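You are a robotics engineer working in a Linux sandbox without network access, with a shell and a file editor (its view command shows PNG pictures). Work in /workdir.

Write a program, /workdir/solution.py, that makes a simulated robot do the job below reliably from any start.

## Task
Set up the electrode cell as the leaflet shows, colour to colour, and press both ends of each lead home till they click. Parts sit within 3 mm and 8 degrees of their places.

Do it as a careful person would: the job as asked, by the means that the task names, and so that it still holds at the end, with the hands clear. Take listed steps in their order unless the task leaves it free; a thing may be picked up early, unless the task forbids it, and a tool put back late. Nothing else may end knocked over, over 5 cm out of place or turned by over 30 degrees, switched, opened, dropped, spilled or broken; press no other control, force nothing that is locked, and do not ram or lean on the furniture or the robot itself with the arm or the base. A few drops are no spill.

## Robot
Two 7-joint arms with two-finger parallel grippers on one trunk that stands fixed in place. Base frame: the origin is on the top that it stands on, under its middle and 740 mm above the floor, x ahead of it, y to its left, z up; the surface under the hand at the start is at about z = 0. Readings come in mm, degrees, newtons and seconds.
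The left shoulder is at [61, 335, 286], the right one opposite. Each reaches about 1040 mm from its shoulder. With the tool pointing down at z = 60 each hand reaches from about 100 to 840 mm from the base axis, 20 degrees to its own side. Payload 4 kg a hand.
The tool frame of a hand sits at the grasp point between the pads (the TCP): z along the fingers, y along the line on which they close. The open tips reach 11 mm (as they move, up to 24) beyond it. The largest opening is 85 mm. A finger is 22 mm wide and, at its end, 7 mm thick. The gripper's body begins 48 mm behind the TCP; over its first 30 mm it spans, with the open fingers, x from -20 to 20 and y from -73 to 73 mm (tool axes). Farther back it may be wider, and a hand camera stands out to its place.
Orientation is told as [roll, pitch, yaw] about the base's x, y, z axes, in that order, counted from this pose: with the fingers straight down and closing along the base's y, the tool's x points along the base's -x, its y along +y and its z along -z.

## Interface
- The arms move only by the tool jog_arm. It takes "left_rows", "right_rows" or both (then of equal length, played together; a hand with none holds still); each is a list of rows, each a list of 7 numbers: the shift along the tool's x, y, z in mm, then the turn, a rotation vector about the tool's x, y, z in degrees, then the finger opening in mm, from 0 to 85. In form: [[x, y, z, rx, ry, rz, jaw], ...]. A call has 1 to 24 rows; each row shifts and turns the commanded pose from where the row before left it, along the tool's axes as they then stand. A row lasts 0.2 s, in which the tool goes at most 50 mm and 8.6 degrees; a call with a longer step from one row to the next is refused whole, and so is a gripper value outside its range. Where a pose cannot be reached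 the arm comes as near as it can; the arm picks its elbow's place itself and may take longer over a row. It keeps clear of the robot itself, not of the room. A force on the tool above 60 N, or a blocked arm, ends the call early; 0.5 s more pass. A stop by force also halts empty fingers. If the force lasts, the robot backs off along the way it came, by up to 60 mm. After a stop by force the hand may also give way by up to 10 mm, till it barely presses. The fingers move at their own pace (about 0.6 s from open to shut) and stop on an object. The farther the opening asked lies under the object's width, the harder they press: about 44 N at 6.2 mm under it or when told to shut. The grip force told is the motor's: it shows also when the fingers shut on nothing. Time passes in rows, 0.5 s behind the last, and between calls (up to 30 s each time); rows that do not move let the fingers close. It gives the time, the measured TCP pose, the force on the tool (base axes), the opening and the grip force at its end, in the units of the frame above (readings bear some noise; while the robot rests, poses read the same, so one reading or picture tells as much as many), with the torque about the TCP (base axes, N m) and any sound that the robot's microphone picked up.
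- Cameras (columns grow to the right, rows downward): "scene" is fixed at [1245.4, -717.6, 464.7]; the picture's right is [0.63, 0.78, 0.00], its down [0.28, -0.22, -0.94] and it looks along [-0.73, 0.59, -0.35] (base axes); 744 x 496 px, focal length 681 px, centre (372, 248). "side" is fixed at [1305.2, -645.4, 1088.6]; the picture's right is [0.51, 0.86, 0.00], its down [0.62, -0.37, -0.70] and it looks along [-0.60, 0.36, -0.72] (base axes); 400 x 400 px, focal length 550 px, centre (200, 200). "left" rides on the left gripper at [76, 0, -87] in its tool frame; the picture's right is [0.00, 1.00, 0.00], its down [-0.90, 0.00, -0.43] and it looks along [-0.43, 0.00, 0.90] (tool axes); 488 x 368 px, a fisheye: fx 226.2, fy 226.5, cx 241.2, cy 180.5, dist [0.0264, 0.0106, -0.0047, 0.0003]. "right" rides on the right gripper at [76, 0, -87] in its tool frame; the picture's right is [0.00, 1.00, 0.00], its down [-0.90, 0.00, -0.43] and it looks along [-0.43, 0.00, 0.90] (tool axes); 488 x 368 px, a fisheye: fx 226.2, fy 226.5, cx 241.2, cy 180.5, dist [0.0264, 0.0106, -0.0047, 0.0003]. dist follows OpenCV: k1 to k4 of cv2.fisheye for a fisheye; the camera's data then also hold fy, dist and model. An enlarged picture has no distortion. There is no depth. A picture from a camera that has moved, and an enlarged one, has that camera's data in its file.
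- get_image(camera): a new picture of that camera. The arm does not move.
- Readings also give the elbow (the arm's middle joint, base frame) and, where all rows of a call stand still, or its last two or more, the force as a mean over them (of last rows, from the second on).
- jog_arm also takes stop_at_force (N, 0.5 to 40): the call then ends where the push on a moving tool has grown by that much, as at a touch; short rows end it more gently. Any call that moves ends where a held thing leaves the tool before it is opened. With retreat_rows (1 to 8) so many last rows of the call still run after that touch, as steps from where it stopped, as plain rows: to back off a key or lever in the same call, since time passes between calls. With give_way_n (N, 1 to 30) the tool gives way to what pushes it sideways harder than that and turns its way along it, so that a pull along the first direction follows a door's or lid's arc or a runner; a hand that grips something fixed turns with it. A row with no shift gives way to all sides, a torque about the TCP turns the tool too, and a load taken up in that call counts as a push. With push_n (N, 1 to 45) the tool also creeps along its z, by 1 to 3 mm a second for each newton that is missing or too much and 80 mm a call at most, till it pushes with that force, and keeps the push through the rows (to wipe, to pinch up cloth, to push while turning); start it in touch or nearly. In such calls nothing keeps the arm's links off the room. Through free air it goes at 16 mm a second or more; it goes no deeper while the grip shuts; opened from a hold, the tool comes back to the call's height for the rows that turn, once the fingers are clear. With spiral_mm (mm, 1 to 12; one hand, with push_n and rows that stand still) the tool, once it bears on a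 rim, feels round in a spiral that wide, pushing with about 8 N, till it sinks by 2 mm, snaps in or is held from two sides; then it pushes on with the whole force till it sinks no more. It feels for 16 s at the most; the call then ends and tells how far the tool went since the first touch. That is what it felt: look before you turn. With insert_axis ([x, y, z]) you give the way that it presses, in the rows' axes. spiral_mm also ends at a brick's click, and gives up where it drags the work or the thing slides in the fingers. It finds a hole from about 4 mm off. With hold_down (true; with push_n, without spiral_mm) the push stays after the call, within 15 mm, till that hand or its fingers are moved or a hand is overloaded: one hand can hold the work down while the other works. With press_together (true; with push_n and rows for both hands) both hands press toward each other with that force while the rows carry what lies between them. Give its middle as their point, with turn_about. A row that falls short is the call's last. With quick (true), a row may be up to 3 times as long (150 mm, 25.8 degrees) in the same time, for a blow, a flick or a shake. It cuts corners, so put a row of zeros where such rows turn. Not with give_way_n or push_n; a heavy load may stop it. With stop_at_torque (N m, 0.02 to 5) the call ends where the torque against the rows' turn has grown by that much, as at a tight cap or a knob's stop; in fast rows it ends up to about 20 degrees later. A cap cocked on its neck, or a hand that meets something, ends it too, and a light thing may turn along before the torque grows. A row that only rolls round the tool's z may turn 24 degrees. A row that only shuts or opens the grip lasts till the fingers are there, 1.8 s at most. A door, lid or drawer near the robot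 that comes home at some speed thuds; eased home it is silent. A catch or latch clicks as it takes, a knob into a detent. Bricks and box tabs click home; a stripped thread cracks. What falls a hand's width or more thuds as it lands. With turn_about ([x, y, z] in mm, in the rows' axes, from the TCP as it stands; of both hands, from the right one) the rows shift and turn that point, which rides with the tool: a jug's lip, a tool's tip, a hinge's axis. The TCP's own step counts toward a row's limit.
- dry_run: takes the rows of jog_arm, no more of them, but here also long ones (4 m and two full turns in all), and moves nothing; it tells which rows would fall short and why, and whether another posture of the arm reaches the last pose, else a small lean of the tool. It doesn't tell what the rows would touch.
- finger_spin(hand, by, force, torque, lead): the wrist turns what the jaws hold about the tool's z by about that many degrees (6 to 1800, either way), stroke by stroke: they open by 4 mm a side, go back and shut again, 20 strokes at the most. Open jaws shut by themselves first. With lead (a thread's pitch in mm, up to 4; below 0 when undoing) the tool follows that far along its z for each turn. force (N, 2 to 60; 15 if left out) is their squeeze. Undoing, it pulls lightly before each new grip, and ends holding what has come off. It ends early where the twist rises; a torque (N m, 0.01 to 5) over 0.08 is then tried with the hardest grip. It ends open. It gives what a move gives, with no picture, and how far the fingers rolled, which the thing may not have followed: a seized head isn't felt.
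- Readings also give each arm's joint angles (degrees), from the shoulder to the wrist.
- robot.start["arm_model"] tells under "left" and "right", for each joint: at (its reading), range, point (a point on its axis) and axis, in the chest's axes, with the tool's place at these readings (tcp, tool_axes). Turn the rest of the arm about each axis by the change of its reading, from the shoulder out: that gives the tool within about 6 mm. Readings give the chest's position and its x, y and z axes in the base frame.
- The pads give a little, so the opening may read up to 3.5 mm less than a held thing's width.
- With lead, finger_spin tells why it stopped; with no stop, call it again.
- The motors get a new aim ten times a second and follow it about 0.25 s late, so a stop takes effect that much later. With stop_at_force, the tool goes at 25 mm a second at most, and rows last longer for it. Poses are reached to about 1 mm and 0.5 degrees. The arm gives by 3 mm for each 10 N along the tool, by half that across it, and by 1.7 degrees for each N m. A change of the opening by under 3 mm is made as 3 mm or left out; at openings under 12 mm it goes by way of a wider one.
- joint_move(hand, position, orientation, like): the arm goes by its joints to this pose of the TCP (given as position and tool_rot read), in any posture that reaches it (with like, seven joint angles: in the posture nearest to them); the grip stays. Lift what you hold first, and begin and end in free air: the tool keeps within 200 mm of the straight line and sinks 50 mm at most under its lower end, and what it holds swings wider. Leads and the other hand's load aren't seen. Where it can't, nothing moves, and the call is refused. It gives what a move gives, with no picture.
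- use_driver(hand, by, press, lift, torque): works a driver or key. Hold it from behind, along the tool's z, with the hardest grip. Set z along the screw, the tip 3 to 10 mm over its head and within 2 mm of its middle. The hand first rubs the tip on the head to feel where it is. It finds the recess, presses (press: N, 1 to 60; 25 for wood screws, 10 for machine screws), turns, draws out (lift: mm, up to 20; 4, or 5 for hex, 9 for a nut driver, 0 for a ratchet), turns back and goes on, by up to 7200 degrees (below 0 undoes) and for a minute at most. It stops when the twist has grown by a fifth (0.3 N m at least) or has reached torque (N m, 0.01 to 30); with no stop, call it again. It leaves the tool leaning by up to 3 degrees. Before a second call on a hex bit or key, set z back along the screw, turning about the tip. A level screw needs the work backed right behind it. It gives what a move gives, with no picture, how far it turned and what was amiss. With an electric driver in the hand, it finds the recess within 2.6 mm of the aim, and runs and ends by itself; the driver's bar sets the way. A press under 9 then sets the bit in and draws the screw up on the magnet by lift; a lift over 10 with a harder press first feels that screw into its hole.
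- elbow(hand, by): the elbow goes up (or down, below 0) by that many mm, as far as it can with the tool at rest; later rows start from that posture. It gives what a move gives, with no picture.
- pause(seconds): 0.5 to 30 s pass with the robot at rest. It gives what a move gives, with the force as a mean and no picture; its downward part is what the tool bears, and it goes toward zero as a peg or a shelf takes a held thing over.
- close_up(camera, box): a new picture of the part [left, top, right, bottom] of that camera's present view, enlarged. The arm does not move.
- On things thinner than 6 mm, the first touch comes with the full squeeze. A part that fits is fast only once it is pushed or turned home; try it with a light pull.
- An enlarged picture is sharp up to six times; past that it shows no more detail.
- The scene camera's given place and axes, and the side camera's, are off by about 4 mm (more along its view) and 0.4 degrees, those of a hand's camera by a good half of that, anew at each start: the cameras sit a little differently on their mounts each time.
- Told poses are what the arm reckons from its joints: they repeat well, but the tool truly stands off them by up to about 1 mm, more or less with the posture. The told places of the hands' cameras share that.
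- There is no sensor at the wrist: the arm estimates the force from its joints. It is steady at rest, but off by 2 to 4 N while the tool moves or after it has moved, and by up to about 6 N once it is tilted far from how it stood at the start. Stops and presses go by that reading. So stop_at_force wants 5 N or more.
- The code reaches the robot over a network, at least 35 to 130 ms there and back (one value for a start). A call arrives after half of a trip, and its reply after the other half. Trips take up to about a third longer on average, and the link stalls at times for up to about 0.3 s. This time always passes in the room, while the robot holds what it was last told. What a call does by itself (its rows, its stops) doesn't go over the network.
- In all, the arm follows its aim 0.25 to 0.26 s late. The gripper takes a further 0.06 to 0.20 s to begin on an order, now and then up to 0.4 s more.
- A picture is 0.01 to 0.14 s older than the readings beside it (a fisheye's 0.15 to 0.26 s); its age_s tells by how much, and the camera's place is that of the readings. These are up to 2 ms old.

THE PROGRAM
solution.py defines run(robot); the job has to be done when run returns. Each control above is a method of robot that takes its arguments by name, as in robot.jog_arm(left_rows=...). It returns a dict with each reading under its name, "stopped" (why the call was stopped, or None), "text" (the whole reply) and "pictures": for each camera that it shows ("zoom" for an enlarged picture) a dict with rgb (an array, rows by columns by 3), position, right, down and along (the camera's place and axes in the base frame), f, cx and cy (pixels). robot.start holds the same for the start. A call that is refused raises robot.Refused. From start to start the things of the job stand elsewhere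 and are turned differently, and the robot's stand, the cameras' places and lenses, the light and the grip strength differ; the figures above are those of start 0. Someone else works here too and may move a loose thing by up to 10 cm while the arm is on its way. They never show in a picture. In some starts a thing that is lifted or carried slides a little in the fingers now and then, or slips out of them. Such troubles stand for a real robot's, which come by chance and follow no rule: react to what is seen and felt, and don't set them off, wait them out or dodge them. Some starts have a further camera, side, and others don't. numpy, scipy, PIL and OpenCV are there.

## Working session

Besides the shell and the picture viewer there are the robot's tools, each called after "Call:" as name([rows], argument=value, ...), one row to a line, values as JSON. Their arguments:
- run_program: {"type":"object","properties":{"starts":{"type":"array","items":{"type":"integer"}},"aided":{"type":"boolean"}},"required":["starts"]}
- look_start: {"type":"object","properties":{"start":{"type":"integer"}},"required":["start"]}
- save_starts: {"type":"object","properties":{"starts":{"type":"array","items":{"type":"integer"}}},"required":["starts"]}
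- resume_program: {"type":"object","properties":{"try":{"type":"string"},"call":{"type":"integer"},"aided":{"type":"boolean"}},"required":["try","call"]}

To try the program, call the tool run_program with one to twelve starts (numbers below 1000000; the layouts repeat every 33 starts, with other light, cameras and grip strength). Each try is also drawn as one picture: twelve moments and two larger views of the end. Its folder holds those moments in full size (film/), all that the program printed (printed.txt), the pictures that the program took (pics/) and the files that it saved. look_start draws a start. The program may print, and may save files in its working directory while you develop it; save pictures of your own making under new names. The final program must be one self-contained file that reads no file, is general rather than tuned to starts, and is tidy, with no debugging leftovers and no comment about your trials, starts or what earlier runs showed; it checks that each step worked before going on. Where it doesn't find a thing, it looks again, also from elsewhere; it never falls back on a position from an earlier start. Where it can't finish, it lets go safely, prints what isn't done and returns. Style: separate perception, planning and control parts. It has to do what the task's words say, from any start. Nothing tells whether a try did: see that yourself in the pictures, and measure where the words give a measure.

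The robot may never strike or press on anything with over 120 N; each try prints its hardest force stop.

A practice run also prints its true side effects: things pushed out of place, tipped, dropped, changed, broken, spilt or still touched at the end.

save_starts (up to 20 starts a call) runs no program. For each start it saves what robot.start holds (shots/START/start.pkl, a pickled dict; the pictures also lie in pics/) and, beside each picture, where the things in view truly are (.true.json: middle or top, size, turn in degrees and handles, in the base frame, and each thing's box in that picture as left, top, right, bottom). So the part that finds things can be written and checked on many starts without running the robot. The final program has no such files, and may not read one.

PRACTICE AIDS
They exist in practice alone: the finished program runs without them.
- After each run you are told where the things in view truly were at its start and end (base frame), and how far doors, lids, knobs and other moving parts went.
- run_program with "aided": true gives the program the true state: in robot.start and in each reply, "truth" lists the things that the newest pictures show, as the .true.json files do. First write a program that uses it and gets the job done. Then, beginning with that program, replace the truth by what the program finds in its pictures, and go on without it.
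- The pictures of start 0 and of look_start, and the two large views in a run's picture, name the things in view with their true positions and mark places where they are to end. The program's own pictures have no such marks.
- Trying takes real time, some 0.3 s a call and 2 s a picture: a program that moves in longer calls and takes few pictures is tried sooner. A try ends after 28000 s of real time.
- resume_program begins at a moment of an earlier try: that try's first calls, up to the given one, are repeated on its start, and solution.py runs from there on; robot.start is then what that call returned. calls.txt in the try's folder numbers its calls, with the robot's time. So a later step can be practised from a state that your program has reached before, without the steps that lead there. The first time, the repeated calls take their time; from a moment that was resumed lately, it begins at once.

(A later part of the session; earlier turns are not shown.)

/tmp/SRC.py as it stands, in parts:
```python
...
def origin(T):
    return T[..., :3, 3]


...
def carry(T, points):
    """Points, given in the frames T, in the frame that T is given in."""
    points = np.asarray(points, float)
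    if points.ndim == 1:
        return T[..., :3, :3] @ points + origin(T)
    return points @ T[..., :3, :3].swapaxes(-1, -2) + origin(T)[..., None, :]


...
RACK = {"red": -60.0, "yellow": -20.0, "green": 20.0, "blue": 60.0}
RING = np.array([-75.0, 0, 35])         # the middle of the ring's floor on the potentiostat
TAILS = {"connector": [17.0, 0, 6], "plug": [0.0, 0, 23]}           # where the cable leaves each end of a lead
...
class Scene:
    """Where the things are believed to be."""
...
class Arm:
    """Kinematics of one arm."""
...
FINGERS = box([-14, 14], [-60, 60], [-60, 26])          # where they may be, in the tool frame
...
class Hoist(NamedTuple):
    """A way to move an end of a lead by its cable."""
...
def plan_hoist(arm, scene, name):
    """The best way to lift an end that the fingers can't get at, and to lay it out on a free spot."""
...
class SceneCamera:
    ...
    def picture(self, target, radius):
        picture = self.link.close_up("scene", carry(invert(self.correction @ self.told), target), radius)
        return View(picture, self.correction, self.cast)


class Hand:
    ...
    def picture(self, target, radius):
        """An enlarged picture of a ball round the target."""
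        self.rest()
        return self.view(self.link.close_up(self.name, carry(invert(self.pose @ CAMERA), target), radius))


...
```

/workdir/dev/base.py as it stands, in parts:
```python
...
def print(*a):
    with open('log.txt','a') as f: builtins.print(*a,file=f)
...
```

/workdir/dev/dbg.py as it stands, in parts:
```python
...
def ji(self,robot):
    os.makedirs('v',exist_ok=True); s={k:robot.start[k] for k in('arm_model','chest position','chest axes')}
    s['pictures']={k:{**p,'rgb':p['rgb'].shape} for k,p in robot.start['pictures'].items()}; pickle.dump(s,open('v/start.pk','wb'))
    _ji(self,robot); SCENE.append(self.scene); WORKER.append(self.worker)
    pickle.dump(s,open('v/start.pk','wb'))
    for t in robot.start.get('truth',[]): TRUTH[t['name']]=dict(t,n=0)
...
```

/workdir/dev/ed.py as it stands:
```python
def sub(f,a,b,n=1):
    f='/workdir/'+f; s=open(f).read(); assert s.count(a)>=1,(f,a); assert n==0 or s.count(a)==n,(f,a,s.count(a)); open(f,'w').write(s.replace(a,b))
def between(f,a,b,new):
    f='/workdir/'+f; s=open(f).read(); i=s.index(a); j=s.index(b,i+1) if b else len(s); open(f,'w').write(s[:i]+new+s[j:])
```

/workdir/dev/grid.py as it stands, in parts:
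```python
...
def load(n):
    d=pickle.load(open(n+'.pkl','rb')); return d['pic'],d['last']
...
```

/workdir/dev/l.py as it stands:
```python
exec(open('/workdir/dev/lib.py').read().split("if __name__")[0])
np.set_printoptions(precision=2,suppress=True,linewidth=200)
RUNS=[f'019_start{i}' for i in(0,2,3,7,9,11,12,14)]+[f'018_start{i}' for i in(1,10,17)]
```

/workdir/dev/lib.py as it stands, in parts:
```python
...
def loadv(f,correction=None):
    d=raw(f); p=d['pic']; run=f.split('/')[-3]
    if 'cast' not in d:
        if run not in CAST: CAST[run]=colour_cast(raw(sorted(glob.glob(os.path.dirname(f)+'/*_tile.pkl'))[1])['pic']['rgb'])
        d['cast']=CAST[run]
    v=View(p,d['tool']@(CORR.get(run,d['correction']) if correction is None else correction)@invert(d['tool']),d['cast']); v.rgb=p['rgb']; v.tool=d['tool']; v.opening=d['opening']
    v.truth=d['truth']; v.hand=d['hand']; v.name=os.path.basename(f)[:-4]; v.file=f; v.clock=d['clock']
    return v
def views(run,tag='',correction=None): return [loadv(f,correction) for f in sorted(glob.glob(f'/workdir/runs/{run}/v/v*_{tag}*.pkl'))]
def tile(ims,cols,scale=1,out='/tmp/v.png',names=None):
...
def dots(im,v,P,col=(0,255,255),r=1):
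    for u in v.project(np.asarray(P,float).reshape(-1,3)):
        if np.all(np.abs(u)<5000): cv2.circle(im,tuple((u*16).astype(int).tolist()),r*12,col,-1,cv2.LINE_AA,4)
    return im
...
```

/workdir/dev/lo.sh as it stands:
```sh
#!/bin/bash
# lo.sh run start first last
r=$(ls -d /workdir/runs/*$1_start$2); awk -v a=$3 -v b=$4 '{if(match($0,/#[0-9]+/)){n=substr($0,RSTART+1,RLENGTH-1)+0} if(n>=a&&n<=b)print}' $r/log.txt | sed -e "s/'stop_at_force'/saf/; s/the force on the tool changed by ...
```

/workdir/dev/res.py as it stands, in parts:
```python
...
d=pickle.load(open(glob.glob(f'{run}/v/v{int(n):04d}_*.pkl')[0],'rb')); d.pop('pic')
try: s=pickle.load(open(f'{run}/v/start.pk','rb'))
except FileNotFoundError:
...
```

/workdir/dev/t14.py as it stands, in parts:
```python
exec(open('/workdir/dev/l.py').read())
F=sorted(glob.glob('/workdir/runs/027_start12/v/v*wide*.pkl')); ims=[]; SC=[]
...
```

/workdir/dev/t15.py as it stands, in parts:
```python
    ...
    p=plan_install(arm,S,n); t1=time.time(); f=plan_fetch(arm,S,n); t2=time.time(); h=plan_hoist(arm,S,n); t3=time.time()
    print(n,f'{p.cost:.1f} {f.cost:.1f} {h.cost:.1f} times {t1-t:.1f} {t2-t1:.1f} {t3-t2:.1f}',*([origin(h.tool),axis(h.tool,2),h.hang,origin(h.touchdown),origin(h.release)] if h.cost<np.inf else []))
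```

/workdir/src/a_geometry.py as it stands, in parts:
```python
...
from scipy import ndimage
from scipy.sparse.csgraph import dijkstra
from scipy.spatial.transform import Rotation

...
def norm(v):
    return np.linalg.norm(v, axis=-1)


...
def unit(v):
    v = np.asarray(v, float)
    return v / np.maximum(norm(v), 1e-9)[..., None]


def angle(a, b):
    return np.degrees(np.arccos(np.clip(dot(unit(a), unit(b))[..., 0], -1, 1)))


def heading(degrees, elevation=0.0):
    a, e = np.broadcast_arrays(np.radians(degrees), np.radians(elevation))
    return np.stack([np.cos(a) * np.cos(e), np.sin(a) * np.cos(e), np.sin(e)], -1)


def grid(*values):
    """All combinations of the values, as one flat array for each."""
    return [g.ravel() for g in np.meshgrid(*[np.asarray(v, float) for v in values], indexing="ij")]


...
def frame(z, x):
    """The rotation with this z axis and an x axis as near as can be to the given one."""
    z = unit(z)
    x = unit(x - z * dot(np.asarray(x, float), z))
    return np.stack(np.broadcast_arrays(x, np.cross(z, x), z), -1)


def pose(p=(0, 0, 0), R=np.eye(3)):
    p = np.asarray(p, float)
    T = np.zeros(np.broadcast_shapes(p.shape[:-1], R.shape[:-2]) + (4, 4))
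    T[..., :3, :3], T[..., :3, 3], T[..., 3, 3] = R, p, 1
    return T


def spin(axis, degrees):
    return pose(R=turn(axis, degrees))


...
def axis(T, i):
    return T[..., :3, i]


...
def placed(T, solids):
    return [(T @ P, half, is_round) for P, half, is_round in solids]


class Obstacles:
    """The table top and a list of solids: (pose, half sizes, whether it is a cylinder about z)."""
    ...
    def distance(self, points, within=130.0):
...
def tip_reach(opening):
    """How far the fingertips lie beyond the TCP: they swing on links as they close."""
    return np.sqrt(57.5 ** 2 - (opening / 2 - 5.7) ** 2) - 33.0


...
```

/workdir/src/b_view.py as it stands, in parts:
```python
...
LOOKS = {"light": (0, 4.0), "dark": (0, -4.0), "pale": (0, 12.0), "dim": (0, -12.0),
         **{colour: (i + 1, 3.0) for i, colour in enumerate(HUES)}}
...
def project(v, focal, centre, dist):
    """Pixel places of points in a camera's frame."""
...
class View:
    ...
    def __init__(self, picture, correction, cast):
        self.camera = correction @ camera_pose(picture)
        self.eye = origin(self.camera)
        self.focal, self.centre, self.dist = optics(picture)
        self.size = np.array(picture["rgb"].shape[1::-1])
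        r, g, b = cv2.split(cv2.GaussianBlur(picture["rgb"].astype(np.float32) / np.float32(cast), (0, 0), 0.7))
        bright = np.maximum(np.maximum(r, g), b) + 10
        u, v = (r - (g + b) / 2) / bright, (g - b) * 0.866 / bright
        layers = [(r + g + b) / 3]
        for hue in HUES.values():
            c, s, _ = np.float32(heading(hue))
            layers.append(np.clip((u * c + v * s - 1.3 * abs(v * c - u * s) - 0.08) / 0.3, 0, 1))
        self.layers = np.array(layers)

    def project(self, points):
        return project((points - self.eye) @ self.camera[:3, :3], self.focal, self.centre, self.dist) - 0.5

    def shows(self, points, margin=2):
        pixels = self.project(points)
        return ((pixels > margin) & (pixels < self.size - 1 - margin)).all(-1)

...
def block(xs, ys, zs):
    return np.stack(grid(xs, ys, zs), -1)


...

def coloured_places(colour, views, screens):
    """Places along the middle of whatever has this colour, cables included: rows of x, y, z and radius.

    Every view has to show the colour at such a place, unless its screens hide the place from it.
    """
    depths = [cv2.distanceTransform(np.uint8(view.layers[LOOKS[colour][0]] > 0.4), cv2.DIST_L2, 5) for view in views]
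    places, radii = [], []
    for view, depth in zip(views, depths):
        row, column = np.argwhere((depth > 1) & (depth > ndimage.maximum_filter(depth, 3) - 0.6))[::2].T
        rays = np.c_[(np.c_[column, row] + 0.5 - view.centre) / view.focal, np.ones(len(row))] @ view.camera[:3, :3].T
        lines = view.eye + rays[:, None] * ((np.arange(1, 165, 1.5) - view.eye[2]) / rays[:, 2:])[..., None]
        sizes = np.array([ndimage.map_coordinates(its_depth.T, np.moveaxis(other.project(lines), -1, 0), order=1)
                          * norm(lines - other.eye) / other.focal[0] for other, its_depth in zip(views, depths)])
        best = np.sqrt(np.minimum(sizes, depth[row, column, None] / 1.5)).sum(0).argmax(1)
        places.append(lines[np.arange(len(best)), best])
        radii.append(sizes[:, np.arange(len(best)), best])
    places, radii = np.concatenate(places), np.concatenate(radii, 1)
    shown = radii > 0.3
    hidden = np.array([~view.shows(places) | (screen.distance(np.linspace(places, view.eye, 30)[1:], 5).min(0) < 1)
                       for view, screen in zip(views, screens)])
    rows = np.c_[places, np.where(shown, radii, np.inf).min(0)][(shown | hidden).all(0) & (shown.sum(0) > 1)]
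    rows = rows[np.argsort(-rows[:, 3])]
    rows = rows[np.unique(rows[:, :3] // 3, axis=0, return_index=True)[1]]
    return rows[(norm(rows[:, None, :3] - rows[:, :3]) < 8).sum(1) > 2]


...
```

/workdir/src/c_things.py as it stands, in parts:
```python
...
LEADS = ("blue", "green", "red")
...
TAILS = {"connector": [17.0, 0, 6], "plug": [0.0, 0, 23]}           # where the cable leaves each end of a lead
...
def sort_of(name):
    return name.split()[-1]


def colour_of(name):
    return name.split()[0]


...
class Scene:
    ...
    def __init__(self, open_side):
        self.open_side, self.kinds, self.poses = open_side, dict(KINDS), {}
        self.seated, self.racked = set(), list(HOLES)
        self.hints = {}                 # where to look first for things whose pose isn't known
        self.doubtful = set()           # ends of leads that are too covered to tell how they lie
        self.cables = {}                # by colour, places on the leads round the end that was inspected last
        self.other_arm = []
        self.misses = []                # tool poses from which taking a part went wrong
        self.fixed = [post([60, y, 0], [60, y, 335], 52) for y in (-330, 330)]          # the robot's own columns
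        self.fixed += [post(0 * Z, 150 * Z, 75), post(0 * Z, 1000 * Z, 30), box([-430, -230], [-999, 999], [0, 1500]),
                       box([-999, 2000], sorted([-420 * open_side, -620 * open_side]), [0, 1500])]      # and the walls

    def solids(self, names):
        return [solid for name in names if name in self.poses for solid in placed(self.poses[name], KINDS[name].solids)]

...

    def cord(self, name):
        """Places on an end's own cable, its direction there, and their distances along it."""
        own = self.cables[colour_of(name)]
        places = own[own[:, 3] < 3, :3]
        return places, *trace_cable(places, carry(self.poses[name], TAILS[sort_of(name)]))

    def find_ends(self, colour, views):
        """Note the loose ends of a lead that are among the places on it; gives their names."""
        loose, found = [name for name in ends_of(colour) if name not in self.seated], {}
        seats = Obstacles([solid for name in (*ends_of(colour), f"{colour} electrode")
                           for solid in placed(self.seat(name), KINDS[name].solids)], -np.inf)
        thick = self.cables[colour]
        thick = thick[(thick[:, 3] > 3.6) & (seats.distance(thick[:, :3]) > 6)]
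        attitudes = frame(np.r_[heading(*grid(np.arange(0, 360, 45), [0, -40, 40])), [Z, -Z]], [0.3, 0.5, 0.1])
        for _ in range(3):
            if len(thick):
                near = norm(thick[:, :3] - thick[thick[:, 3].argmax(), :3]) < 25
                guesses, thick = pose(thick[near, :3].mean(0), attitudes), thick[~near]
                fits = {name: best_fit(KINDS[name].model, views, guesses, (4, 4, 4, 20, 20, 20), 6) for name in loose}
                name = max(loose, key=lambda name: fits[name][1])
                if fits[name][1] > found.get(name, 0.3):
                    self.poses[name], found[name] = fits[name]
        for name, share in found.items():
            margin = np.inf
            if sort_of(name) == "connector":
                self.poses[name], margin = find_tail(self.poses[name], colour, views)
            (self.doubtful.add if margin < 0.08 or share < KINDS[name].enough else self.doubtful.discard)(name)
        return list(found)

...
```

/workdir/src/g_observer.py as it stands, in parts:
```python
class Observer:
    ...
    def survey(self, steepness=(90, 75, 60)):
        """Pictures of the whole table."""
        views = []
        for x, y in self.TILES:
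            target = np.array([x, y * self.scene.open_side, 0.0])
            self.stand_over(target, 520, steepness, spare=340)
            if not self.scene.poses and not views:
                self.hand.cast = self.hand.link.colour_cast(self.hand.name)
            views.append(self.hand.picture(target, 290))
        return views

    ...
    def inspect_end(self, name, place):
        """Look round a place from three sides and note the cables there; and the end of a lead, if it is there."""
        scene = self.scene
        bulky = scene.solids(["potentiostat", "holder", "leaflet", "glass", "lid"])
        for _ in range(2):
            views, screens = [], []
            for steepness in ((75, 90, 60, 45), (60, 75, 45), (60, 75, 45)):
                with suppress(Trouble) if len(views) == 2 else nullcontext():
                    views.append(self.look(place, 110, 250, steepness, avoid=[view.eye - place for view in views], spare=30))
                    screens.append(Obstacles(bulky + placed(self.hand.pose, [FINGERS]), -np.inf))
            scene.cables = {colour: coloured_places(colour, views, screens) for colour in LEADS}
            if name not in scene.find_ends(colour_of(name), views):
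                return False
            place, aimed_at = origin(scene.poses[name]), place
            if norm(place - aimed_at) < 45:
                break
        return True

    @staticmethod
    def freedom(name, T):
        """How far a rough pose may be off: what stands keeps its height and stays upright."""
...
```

View /tmp/v.png

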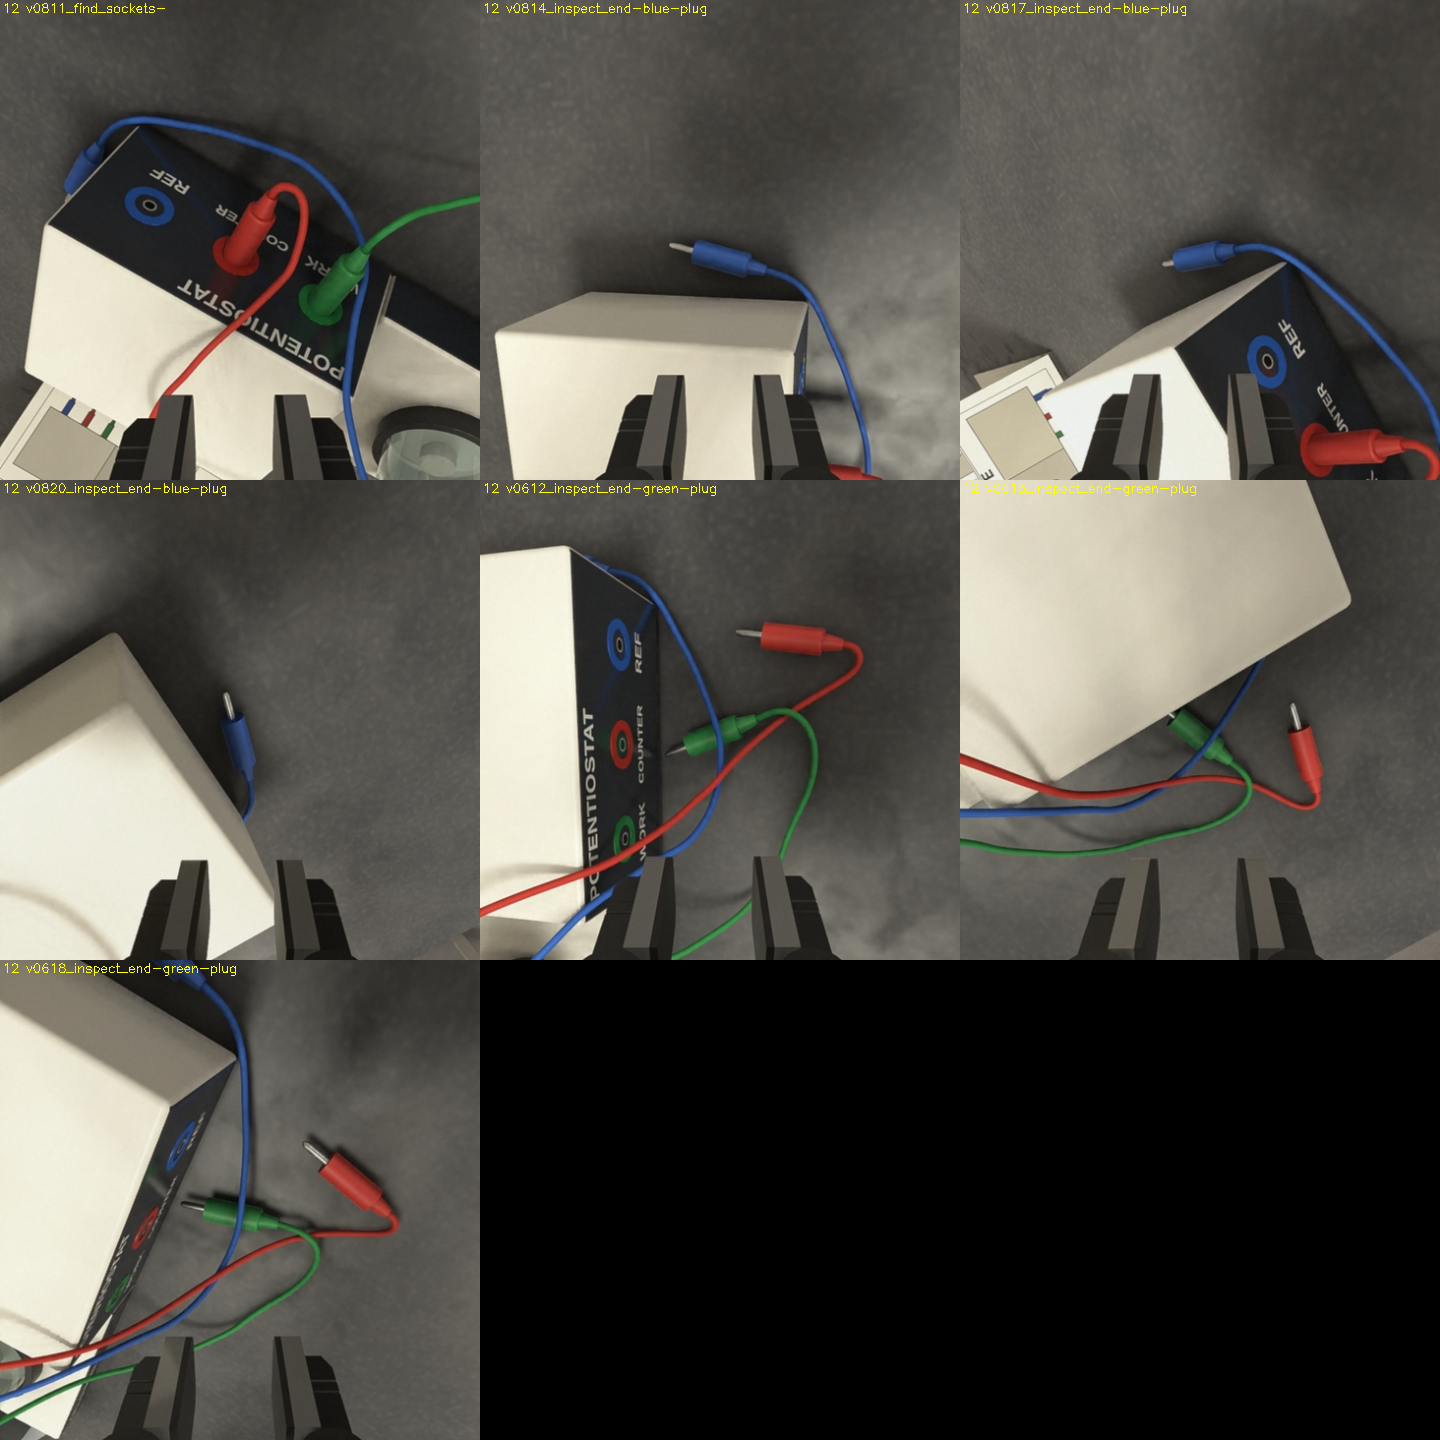

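```bash
cd /workdir; cat dev/lib.py | head -60; cat > dev/t16.py <<'E'
exec(open('/workdir/dev/l.py').read())
# t16.py run plan numbers: cable maps from above and from the side
ims=[]
for n in sys.argv[2:]:
    d,name=pickle.load(open(glob.glob(f'/workdir/runs/*{sys.argv[1].replace("_","_start")}/v/plan{n}.pk')[0],'rb'))
    S=Scene(-1); S.__dict__.update(d); c=origin(S.poses[name]); im=np.full((720,480,3),255,np.uint8); k=1.6
    top=lambda p:(int(240+k*(p[0]-c[0])),int(240-k*(p[1]-c[1]))); side=lambda p:(int(240+k*(p[0]-c[0])),int(715-k*p[2]))
    cv2.polylines(im,[np.int32([top(p) for p in carry(S.poses['potentiostat'],[[-140,-60,0],[140,-60,0],[140,60,0],[-140,60,0]])])],True,(0,0,0))
    for col,rows in S.cables.items():
        for r in rows:
            C={'red':(220,0,0),'green':(0,160,0),'blue':(0,0,230)}[col]
            for f in(top,side): cv2.circle(im,f(r),max(1,int(r[3]*k)),C,1)
    cv2.putText(im,n+' '+name,(5,15),0,0.5,(0,0,0)); ims.append(im)
cv2.imwrite('/tmp/v.png',np.hstack(ims)[...,::-1])
E
python dev/t16.py 029_12 618 675 820; dev/lo.sh 029 12 618 632 | cut -c1-170;  dev/lo.sh 029 12 676 689 | cut -c1-170
```

```text
import pickle,glob,sys,time,os
def src(*names):
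    return ''.join(open(f).read() for f in sorted(glob.glob('/workdir/src/*.py')) if not names or os.path.basename(f)[0] in names)
open('/tmp/SRC.py','w').write(src()); exec(compile(src(),'/tmp/SRC.py','exec'))
from PIL import Image
CAST={}; CORR={}
def raw(f):
    d=pickle.load(open(f,'rb')); p=d['pic']; p['rgb']=np.ascontiguousarray(cv2.imdecode(p['png'],1)[...,::-1]); return d
def loadv(f,correction=None):
    d=raw(f); p=d['pic']; run=f.split('/')[-3]
    if 'cast' not in d:
        if run not in CAST: CAST[run]=colour_cast(raw(sorted(glob.glob(os.path.dirname(f)+'/*_tile.pkl'))[1])['pic']['rgb'])
        d['cast']=CAST[run]
    v=View(p,d['tool']@(CORR.get(run,d['correction']) if correction is None else correction)@invert(d['tool']),d['cast']); v.rgb=p['rgb']; v.tool=d['tool']; v.opening=d['opening']
    v.truth=d['truth']; v.hand=d['hand']; v.name=os.path.basename(f)[:-4]; v.file=f; v.clock=d['clock']
    return v
def views(run,tag='',correction=None): return [loadv(f,correction) for f in sorted(glob.glob(f'/workdir/runs/{run}/v/v*_{tag}*.pkl'))]
def tile(ims,cols,scale=1,out='/tmp/v.png',names=None):
    ims=[(np.clip(i,0,1)*255).astype(np.uint8) if i.dtype!=np.uint8 else i for i in ims]
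    ims=[np.dstack([i]*3) if i.ndim==2 else i for i in ims]
    ims=[cv2.resize(i,None,fx=scale,fy=scale,interpolation=cv2.INTER_AREA if scale<1 else cv2.INTER_CUBIC) if scale!=1 else i.copy() for i in ims]
    H=max(i.shape[0] for i in ims);W=max(i.shape[1] for i in ims); rows=(len(ims)+cols-1)//cols
    s=np.zeros((H*rows,W*cols,3),np.uint8)
    for k,i in enumerate(ims):
        if names: cv2.putText(i,str(names[k]),(2,12),0,.42,(255,255,0))
        s[k//cols*H:k//cols*H+i.shape[0],k%cols*W:k%cols*W+i.shape[1]]=i
    Image.fromarray(s).save(out)
def dots(im,v,P,col=(0,255,255),r=1):
    for u in v.project(np.asarray(P,float).reshape(-1,3)):
        if np.all(np.abs(u)<5000): cv2.circle(im,tuple((u*16).astype(int).tolist()),r*12,col,-1,cv2.LINE_AA,4)
    return im
def show(v,model,T,im=None,col=(0,255,255),count=160):
    im=v.rgb.copy() if im is None else im
    return dots(im,v,carry(T,outline(model,carry(invert(T),v.eye),count)[0]),col)
if __name__=='__main__':
    V=[v for t in sys.argv[4:] or [''] for v in views(sys.argv[1],t)]
    tile([v.rgb for v in V],int(sys.argv[2]),float(sys.argv[3]),names=[v.name for v in V])
> #618 inspect_end green plug = True [ 603.8 -208.8    5.1]z[0.37, -0.92, 0.09]y24.7 d[ 0.1  0.9 -1. ] true#618 [603, -206, 6] y-160 t90 
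> #618 plan_install green plug = Plan(17.0 tilt 75 G[10.  18.9  8.7] to [ 557.8 -193.7   47.9]z[0.0, -1.0, -0.0]y0.1) 
> #618 plan_fetch green plug = Plan(13.9 tilt 75 G[10.  18.9  8.7] to [ 580.1 -314.4    6. ]z[0.38, -0.93, 0.0]y22.0) 
> #618 plan_hoist green plug = Hoist(5.5 at [ 540.8 -244.9   30.9] hang 165 to [ 400.2 -359.8  189.5]) 
  #619 t921.5 r1 [640.6, -232.4, 153.2] [-14, -9, -151] F [0.8, -0.1, 0.9] o 15.7  
  #620 t926.5 r22 [541.2, -264.4, 88.5] [0, -20, 90] F [-0.5, -0.5, 1.3] o 15.7  
  #621 t928.0 r5 [540.9, -255.8, 65.9] [0, -20, 90] F [2.2, 1.5, 3.1] o 15.7 {saf: 6.0} 
  #622 t929.4 r4 [541.3, -252.1, 50.3] [0, -20, 90] F [2.2, 0.8, 2.2] o 15.7 {saf: 6.0} 
  #623 t931.7 r9 [539.9, -244.0, 30.3] [0, -20, 90] F [-0.6, -0.3, 2.4] o 15.7 {saf: 6.0} 
  #624 t932.7 r1 [540.6, -244.9, 30.2] [0, -20, 90] F [-0.7, 0.4, 1.8] o 0.0  
  #625 t935.3 r10 [539.7, -245.2, 80.5] [0, -20, 90] F [0.9, -0.9, 3.5] o 0.0 {saf: 12} 
  #626 t937.0 r5 [539.5, -245.0, 216.5] [0, -20, 90] F [1.6, -0.7, 2.6] o 0.0  
  #627 t940.2 r13 [399.9, -359.2, 190.4] [0, -20, 90] F [0.6, -0.2, 1.2] o 0.0  
  #629 t947.6 r24 [460.4, -306.0, 102.3] [0, -20, 90] F [1.4, 0.8, 2.2] o 0.0 {saf: 10} 
  #630 t951.6 r17 [502.8, -268.2, 40.1] [0, -20, 90] F [0.9, -1.0, 0.5] o 0.0 {saf: 10} 
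  #631 t952.7 r1 [503.3, -269.1, 40.0] [0, -20, 90] F [-0.3, -0.2, 0.9] o 30.0  
  #632 t954.2 r4 [502.8, -286.0, 87.1] [0, -20, 90] F [1.4, 0.4, 3.3] o 30.0  
> #632 hoist green plug  
  #676 t1024.0 r1 [630.1, -273.0, 141.9] [-26, 2, -151] F [0.7, 0.3, 2.3] o 16.0  
  #677 t1027.3 r13 [586.8, -258.6, 82.6] [0, 0, 180] F [-1.0, -0.9, 2.2] o 16.0  
  #678 t1028.9 r5 [586.8, -257.9, 58.6] [0, 0, 180] F [-0.5, -0.9, 2.6] o 16.0 {saf: 6.0} 
  #679 t1030.2 r4 [586.3, -258.2, 42.8] [0, 0, 180] F [0.8, -0.8, 2.6] o 16.0 {saf: 6.0} 
  #680 t1032.4 r8 [586.2, -257.1, 24.0] [0, 0, 180] F [0.9, -1.6, 3.8] o 16.0 {saf: 6.0} 
  #681 t1033.6 r1 [586.4, -257.3, 23.8] [0, 0, 180] F [0.5, -1.8, 4.1] o 2.0  
  #682 t1036.1 r10 [586.2, -257.1, 73.1] [0, 0, 180] F [1.1, -0.8, 3.2] o 2.0 {saf: 12} 
  #683 t1038.0 r6 [585.8, -257.5, 160.8] [0, 0, 180] F [1.2, -0.3, 3.0] o 2.0  
  #684 t1041.2 r12 [580.7, -359.9, 135.2] [0, 0, 180] F [0.2, -3.2, 3.3] o 2.0  
  #686 t1048.6 r24 [511.6, -333.0, 46.0] [0, 0, 180] F [0.1, -1.6, 1.5] o 2.0 {saf: 10} 
  #687 t1049.6 r2 [505.6, -330.1, 39.1] [0, 0, 180] F [1.7, 0.4, 2.0] o 2.0 {saf: 10} 
  #688 t1050.7 r1 [505.7, -330.2, 39.2] [0, 0, 180] F [1.8, 0.3, 2.1] o 30.0  
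  #689 t1052.8 r4 [505.9, -330.8, 88.4] [0, 0, 180] F [-0.9, -1.1, 3.1] o 30.0  
> #689 hoist green plug  
```

View /tmp/v.png

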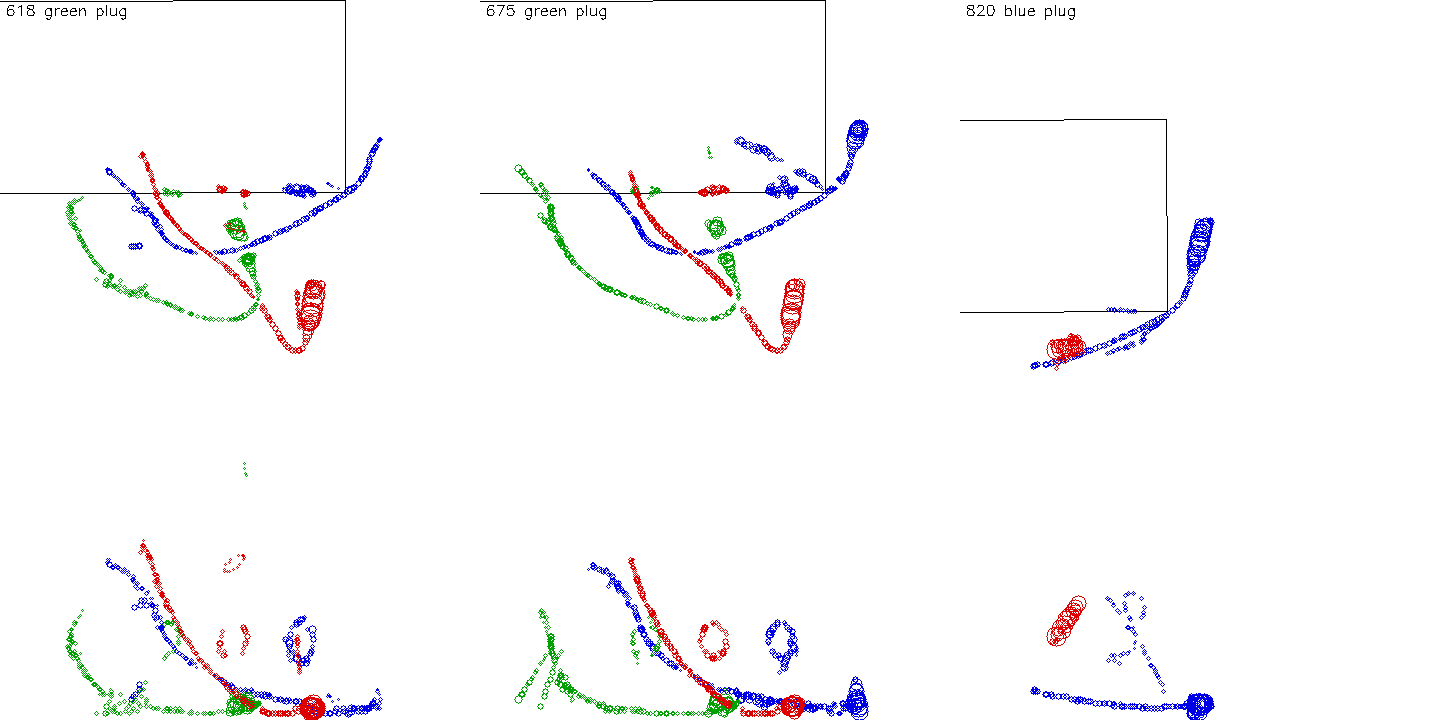

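```bash
cd /workdir; cat > /tmp/e.py <<'E'
exec(open('/workdir/dev/ed.py').read())
between('src/b_view.py','def coloured_places',None,'''def colour_depth(view, colour):
    """How many pixels each one lies inside a colour; below zero outside it."""
    mask = np.uint8(view.layers[LOOKS[colour][0]] > 0.4)
    return cv2.distanceTransform(mask, cv2.DIST_L2, 5) - cv2.distanceTransform(1 - mask, cv2.DIST_L2, 5)


def depth_at(views, depths, places):
    """How far places lie inside a colour in each of the views."""
    return np.array([ndimage.map_coordinates(depth.T, np.moveaxis(view.project(places), -1, 0), order=1)
                     * norm(places - view.eye) / view.focal[0] for view, depth in zip(views, depths)])


def hidden(views, places):
    """Whether places are out of each view, or behind what screens it."""
    return np.array([~view.shows(places) | (view.screen.distance(np.linspace(places, view.eye, 30)[1:], 5).min(0) < 1)
                     for view in views])


def coloured_places(colour, views):
    """Places along the middle of whatever has this colour, cables included: rows of x, y, z and radius.
    Every view has to show the colour at such a place, unless it is hidden from it."""
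    depths, places, radii = [colour_depth(view, colour) for view in views], [], []
    for view, depth in zip(views, depths):
        row, column = np.argwhere((depth > 1) & (depth > ndimage.maximum_filter(depth, 3) - 0.6))[::2].T
        rays = np.c_[(np.c_[column, row] + 0.5 - view.centre) / view.focal, np.ones(len(row))] @ view.camera[:3, :3].T
        lines = view.eye + rays[:, None] * ((np.arange(1, 165, 1.5) - view.eye[2]) / rays[:, 2:])[..., None]
        sizes = np.maximum(depth_at(views, depths, lines), 0)
        best = np.sqrt(np.minimum(sizes, depth[row, column, None] / 1.5)).sum(0).argmax(1)
        places.append(lines[np.arange(len(best)), best])
        radii.append(sizes[:, np.arange(len(best)), best])
    places, radii = np.concatenate(places), np.concatenate(radii, 1)
    shown = radii > 0.3
    rows = np.c_[places, np.where(shown, radii, np.inf).min(0)][(shown | hidden(views, places)).all(0) & (shown.sum(0) > 1)]
    rows = rows[np.argsort(-rows[:, 3])]
    rows = rows[np.unique(rows[:, :3] // 3, axis=0, return_index=True)[1]]
    return rows[(norm(rows[:, None, :3] - rows[:, :3]) < 8).sum(1) > 2]


class Cord(NamedTuple):
    """A stretch of cable from an end on."""
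    places: np.ndarray
    directions: np.ndarray
    lengths: np.ndarray                 # from that end
    errors: np.ndarray                  # about how far each place may be off


def trace_cable(colour, views, solid, starts, directions, step=4.0):
    """Follow a cable from the likeliest of the starts, on the smooth line that the views bear out best."""
    depths = [colour_depth(view, colour) for view in views]
    bends = np.r_[[Z], heading(*grid(np.arange(0, 360, 45), [83, 73, 58]))]
    paths, costs = starts[:, None], np.zeros(len(starts))
    for _ in range(40):
        ways = bends @ frame(directions, [0.3, 0.5, 0.1]).swapaxes(1, 2)
        places = paths[:, -1:] + step * ways
        misfit = np.where(hidden(views, paths[:, -1])[..., None], 0.5, np.clip(1.3 - depth_at(views, depths, places), 0, 3))
        costs = (costs[:, None] + misfit.sum(0) + (angle(bends, Z) / 17) ** 2 / 2 + places[..., 2] / 400
                 + np.maximum(1.5 - solid.distance(places, 5), 0)).ravel()
        order = np.argsort(costs)[:2000]
        states = np.c_[places.reshape(-1, 3)[order] / 1.2, ways.reshape(-1, 3)[order] * 4]
        order = order[np.sort(np.unique(np.round(states), axis=0, return_index=True)[1])[:250]]
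        paths = np.concatenate([paths[order // len(bends)], places.reshape(-1, 1, 3)[order]], 1)
        directions, costs = ways.reshape(-1, 3)[order], costs[order]
    path = paths[0]
    directions = unit(np.gradient(ndimage.uniform_filter1d(path, 3, axis=0, mode="nearest"), axis=0))
    across = unit(np.cross(directions, [path - view.eye for view in views]))
    across *= ((depth_at(views, depths, path) > 0) & ~hidden(views, path))[..., None]
    known = np.linalg.eigvalsh(np.einsum("vpi,vpj->pij", across, across))[:, 1]
    return Cord(path, directions, step * np.arange(len(path)), 0.7 / np.sqrt(np.maximum(known, 1e-6)))
''')
sub('src/b_view.py','''        self.size = np.array(picture["rgb"].shape[1::-1])
''','''        self.size = np.array(picture["rgb"].shape[1::-1])
        self.screen = Obstacles([], -np.inf)              # what is known to hide things from it
''')
sub('src/a_geometry.py','from scipy.sparse.csgraph import dijkstra\n','')
between('src/c_things.py','    def cord(self, name):','    def find_ends','''    def trace_cord(self, name, views):
        """Note how the cable runs from an end of a lead."""
        tails = self.poses[name][None]
        if sort_of(name) == "connector" and name in self.doubtful:
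            flip, roll = grid([0, 180], np.arange(0, 360, 15))
            tails = tails @ spin(X, flip) @ spin(Z, roll)
        self.cord = trace_cable(colour_of(name), views, Obstacles(self.solids(["potentiostat", name])),
                                carry(tails, TAILS[sort_of(name)]), axis(tails, 2 if sort_of(name) == "plug" else 0))

''')
sub('src/c_things.py','''        self.other_arm = []
''','''        self.cord = None                # and that end's own cable
        self.other_arm = []
''')
sub('src/g_observer.py','''            views, screens = [], []
''','''            views = []
''')
sub('src/g_observer.py','''                    screens.append(Obstacles(bulky + placed(self.hand.pose, [FINGERS]), -np.inf))
            scene.cables = {colour: coloured_places(colour, views, screens) for colour in LEADS}''','''                    views[-1].screen.solids = bulky + placed(self.hand.pose, [FINGERS])
            scene.cables = {colour: coloured_places(colour, views) for colour in LEADS}''')
sub('src/g_observer.py','''                break
        return True

    @staticmethod''','''                break
        scene.trace_cord(name, views)
        return True

    @staticmethod''')
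E
python /tmp/e.py; cat > dev/t17.py <<'E'
exec(open('/workdir/dev/l.py').read())
# t17.py run plan numbers: trace the cord again from the saved views
ims=[]; run=glob.glob(f'/workdir/runs/*{sys.argv[1].replace("_","_start")}')[0]
st=pickle.load(open(run+'/v/start.pk','rb'))
for n in sys.argv[2:]:
    d,name=pickle.load(open(f'{run}/v/plan{n}.pk','rb')); S=Scene(-1); S.__dict__.update(d)
    V=[loadv(f) for f in sorted(glob.glob(run+'/v/v*inspect_end*')) if int(os.path.basename(f)[1:5])<=int(n)][-3:]
    for v in V: v.screen.solids=S.solids(["potentiostat", "holder", "leaflet", "glass", "lid"])+placed(v.tool,[FINGERS])
    t=time.time(); S.cables={c:coloured_places(c,V) for c in LEADS}; t1=time.time(); S.trace_cord(name,V); c=S.cord; print(n,name,f'{t1-t:.1f} {time.time()-t1:.1f}\n z',c.places[::2,2].round().astype(int),'\n e',np.minimum(c.errors[::2],9).round(1))
    arm=Arm(st['arm_model'][V[0].hand],pose(st['chest position'],np.array(st['chest axes']).T))
    try: h=plan_hoist(arm,S,name); print(' hoist',f'{h.cost:.1f}',*([origin(h.tool),axis(h.tool,2),h.hang,origin(h.touchdown),origin(h.release)] if h.cost<np.inf else []))
    except Exception as e: print(repr(e)); h=Hoist()
    for v in V:
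        im=v.rgb.copy(); dots(im,v,c.places[c.errors<3],(255,255,0),3); dots(im,v,c.places[c.errors>=3],(255,0,255),3)
        if h.tool is not None: dots(im,v,carry(h.tool,block([-11,11],[-8,8],[tip_reach(16)])),(255,255,255),5)
        ims.append(cv2.resize(im,(330,330),interpolation=cv2.INTER_AREA))
tile(ims,6 if len(ims)>9 else 3)
E
python dev/t17.py 029_12 514 618 675 762 820 855 893 988
```

```text
514 red connector 0.1 0.2
 z [8 3 1 2 3 4 3 2 2 2 2 2 2 2 2 2 2 2 2 3 3] 
 e [1.5 1.6 9.  1.4 1.4 1.4 1.4 1.4 1.4 1.4 1.4 1.4 1.4 1.4 5.1 9.  9.  9.  9.  9.  9. ]
TypeError("'Cord' object is not callable")
618 green plug 0.1 0.3
 z [7 7 6 5 3 3 2 2 2 2 2 2 2 2 2 2 2 3 3 3 3] 
 e [1.7 1.7 1.6 1.6 1.9 2.  2.  2.  1.9 1.9 1.9 9.  9.  9.  9.  9.  9.  9.  9.  9.  9. ]
TypeError("'Cord' object is not callable")
675 green plug 0.2 0.3
 z [ 5  6  7  6  4  4  3  2  2  2  2  2  3  5  7 10 13 16 19 22 25] 
 e [1.5 1.4 1.3 1.3 1.5 1.8 5.2 9.  9.  9.  9.  9.  9.  9.  9.  9.  9.  9.  9.  9.  9. ]
TypeError("'Cord' object is not callable")
762 red plug 0.1 0.2
 z [ 7  8 11 16 19 22 26 29 32 36 40 44 49 53 57 61 65 70 73 77 82] 
 e [1.9 1.4 1.1 1.1 1.2 1.2 1.2 1.2 1.2 1.1 1.1 1.1 1.1 1.1 1.  1.  1.  1.1 1.1 1.  9. ]
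TypeError("'Cord' object is not callable")
820 blue plug 0.1 0.3
 z [8 7 6 5 4 3 2 2 3 5 7 8 9 9 8 7 7 6 5 5 4] 
 e [2.5 1.7 1.3 1.  2.2 2.1 2.  2.1 2.  9.  9.  9.  9.  9.  9.  9.  9.  9.  9.  9.  9. ]
TypeError("'Cord' object is not callable")
855 blue plug 0.1 0.3
 z [6 4 3 4 6 6 6 6 6 5 5 5 4 4 4 3 3 3 3 2 2] 
 e [2.2 1.7 1.3 1.  1.6 9.  9.  9.  9.  9.  9.  9.  9.  9.  9.  9.  9.  9.  9.  9.  9. ]
TypeError("'Cord' object is not callable")
893 blue plug 0.1 0.3
 z [6 6 4 4 5 5 5 5 5 4 4 4 4 3 3 3 3 2 2 2 2] 
 e [2.2 1.7 1.3 1.  1.6 9.  9.  9.  9.  9.  9.  9.  9.  9.  9.  9.  9.  9.  9.  9.  9. ]
TypeError("'Cord' object is not callable")
988 blue plug 0.1 0.3
 z [6 6 5 4 4 5 6 8 7 7 6 5 5 4 3 3 2 2 2 2 2] 
 e [1.5 1.2 1.  1.  9.  9.  9.  9.  9.  9.  9.  9.  9.  9.  9.  9.  9.  9.  9.  9.  9. ]
TypeError("'Cord' object is not callable")
```

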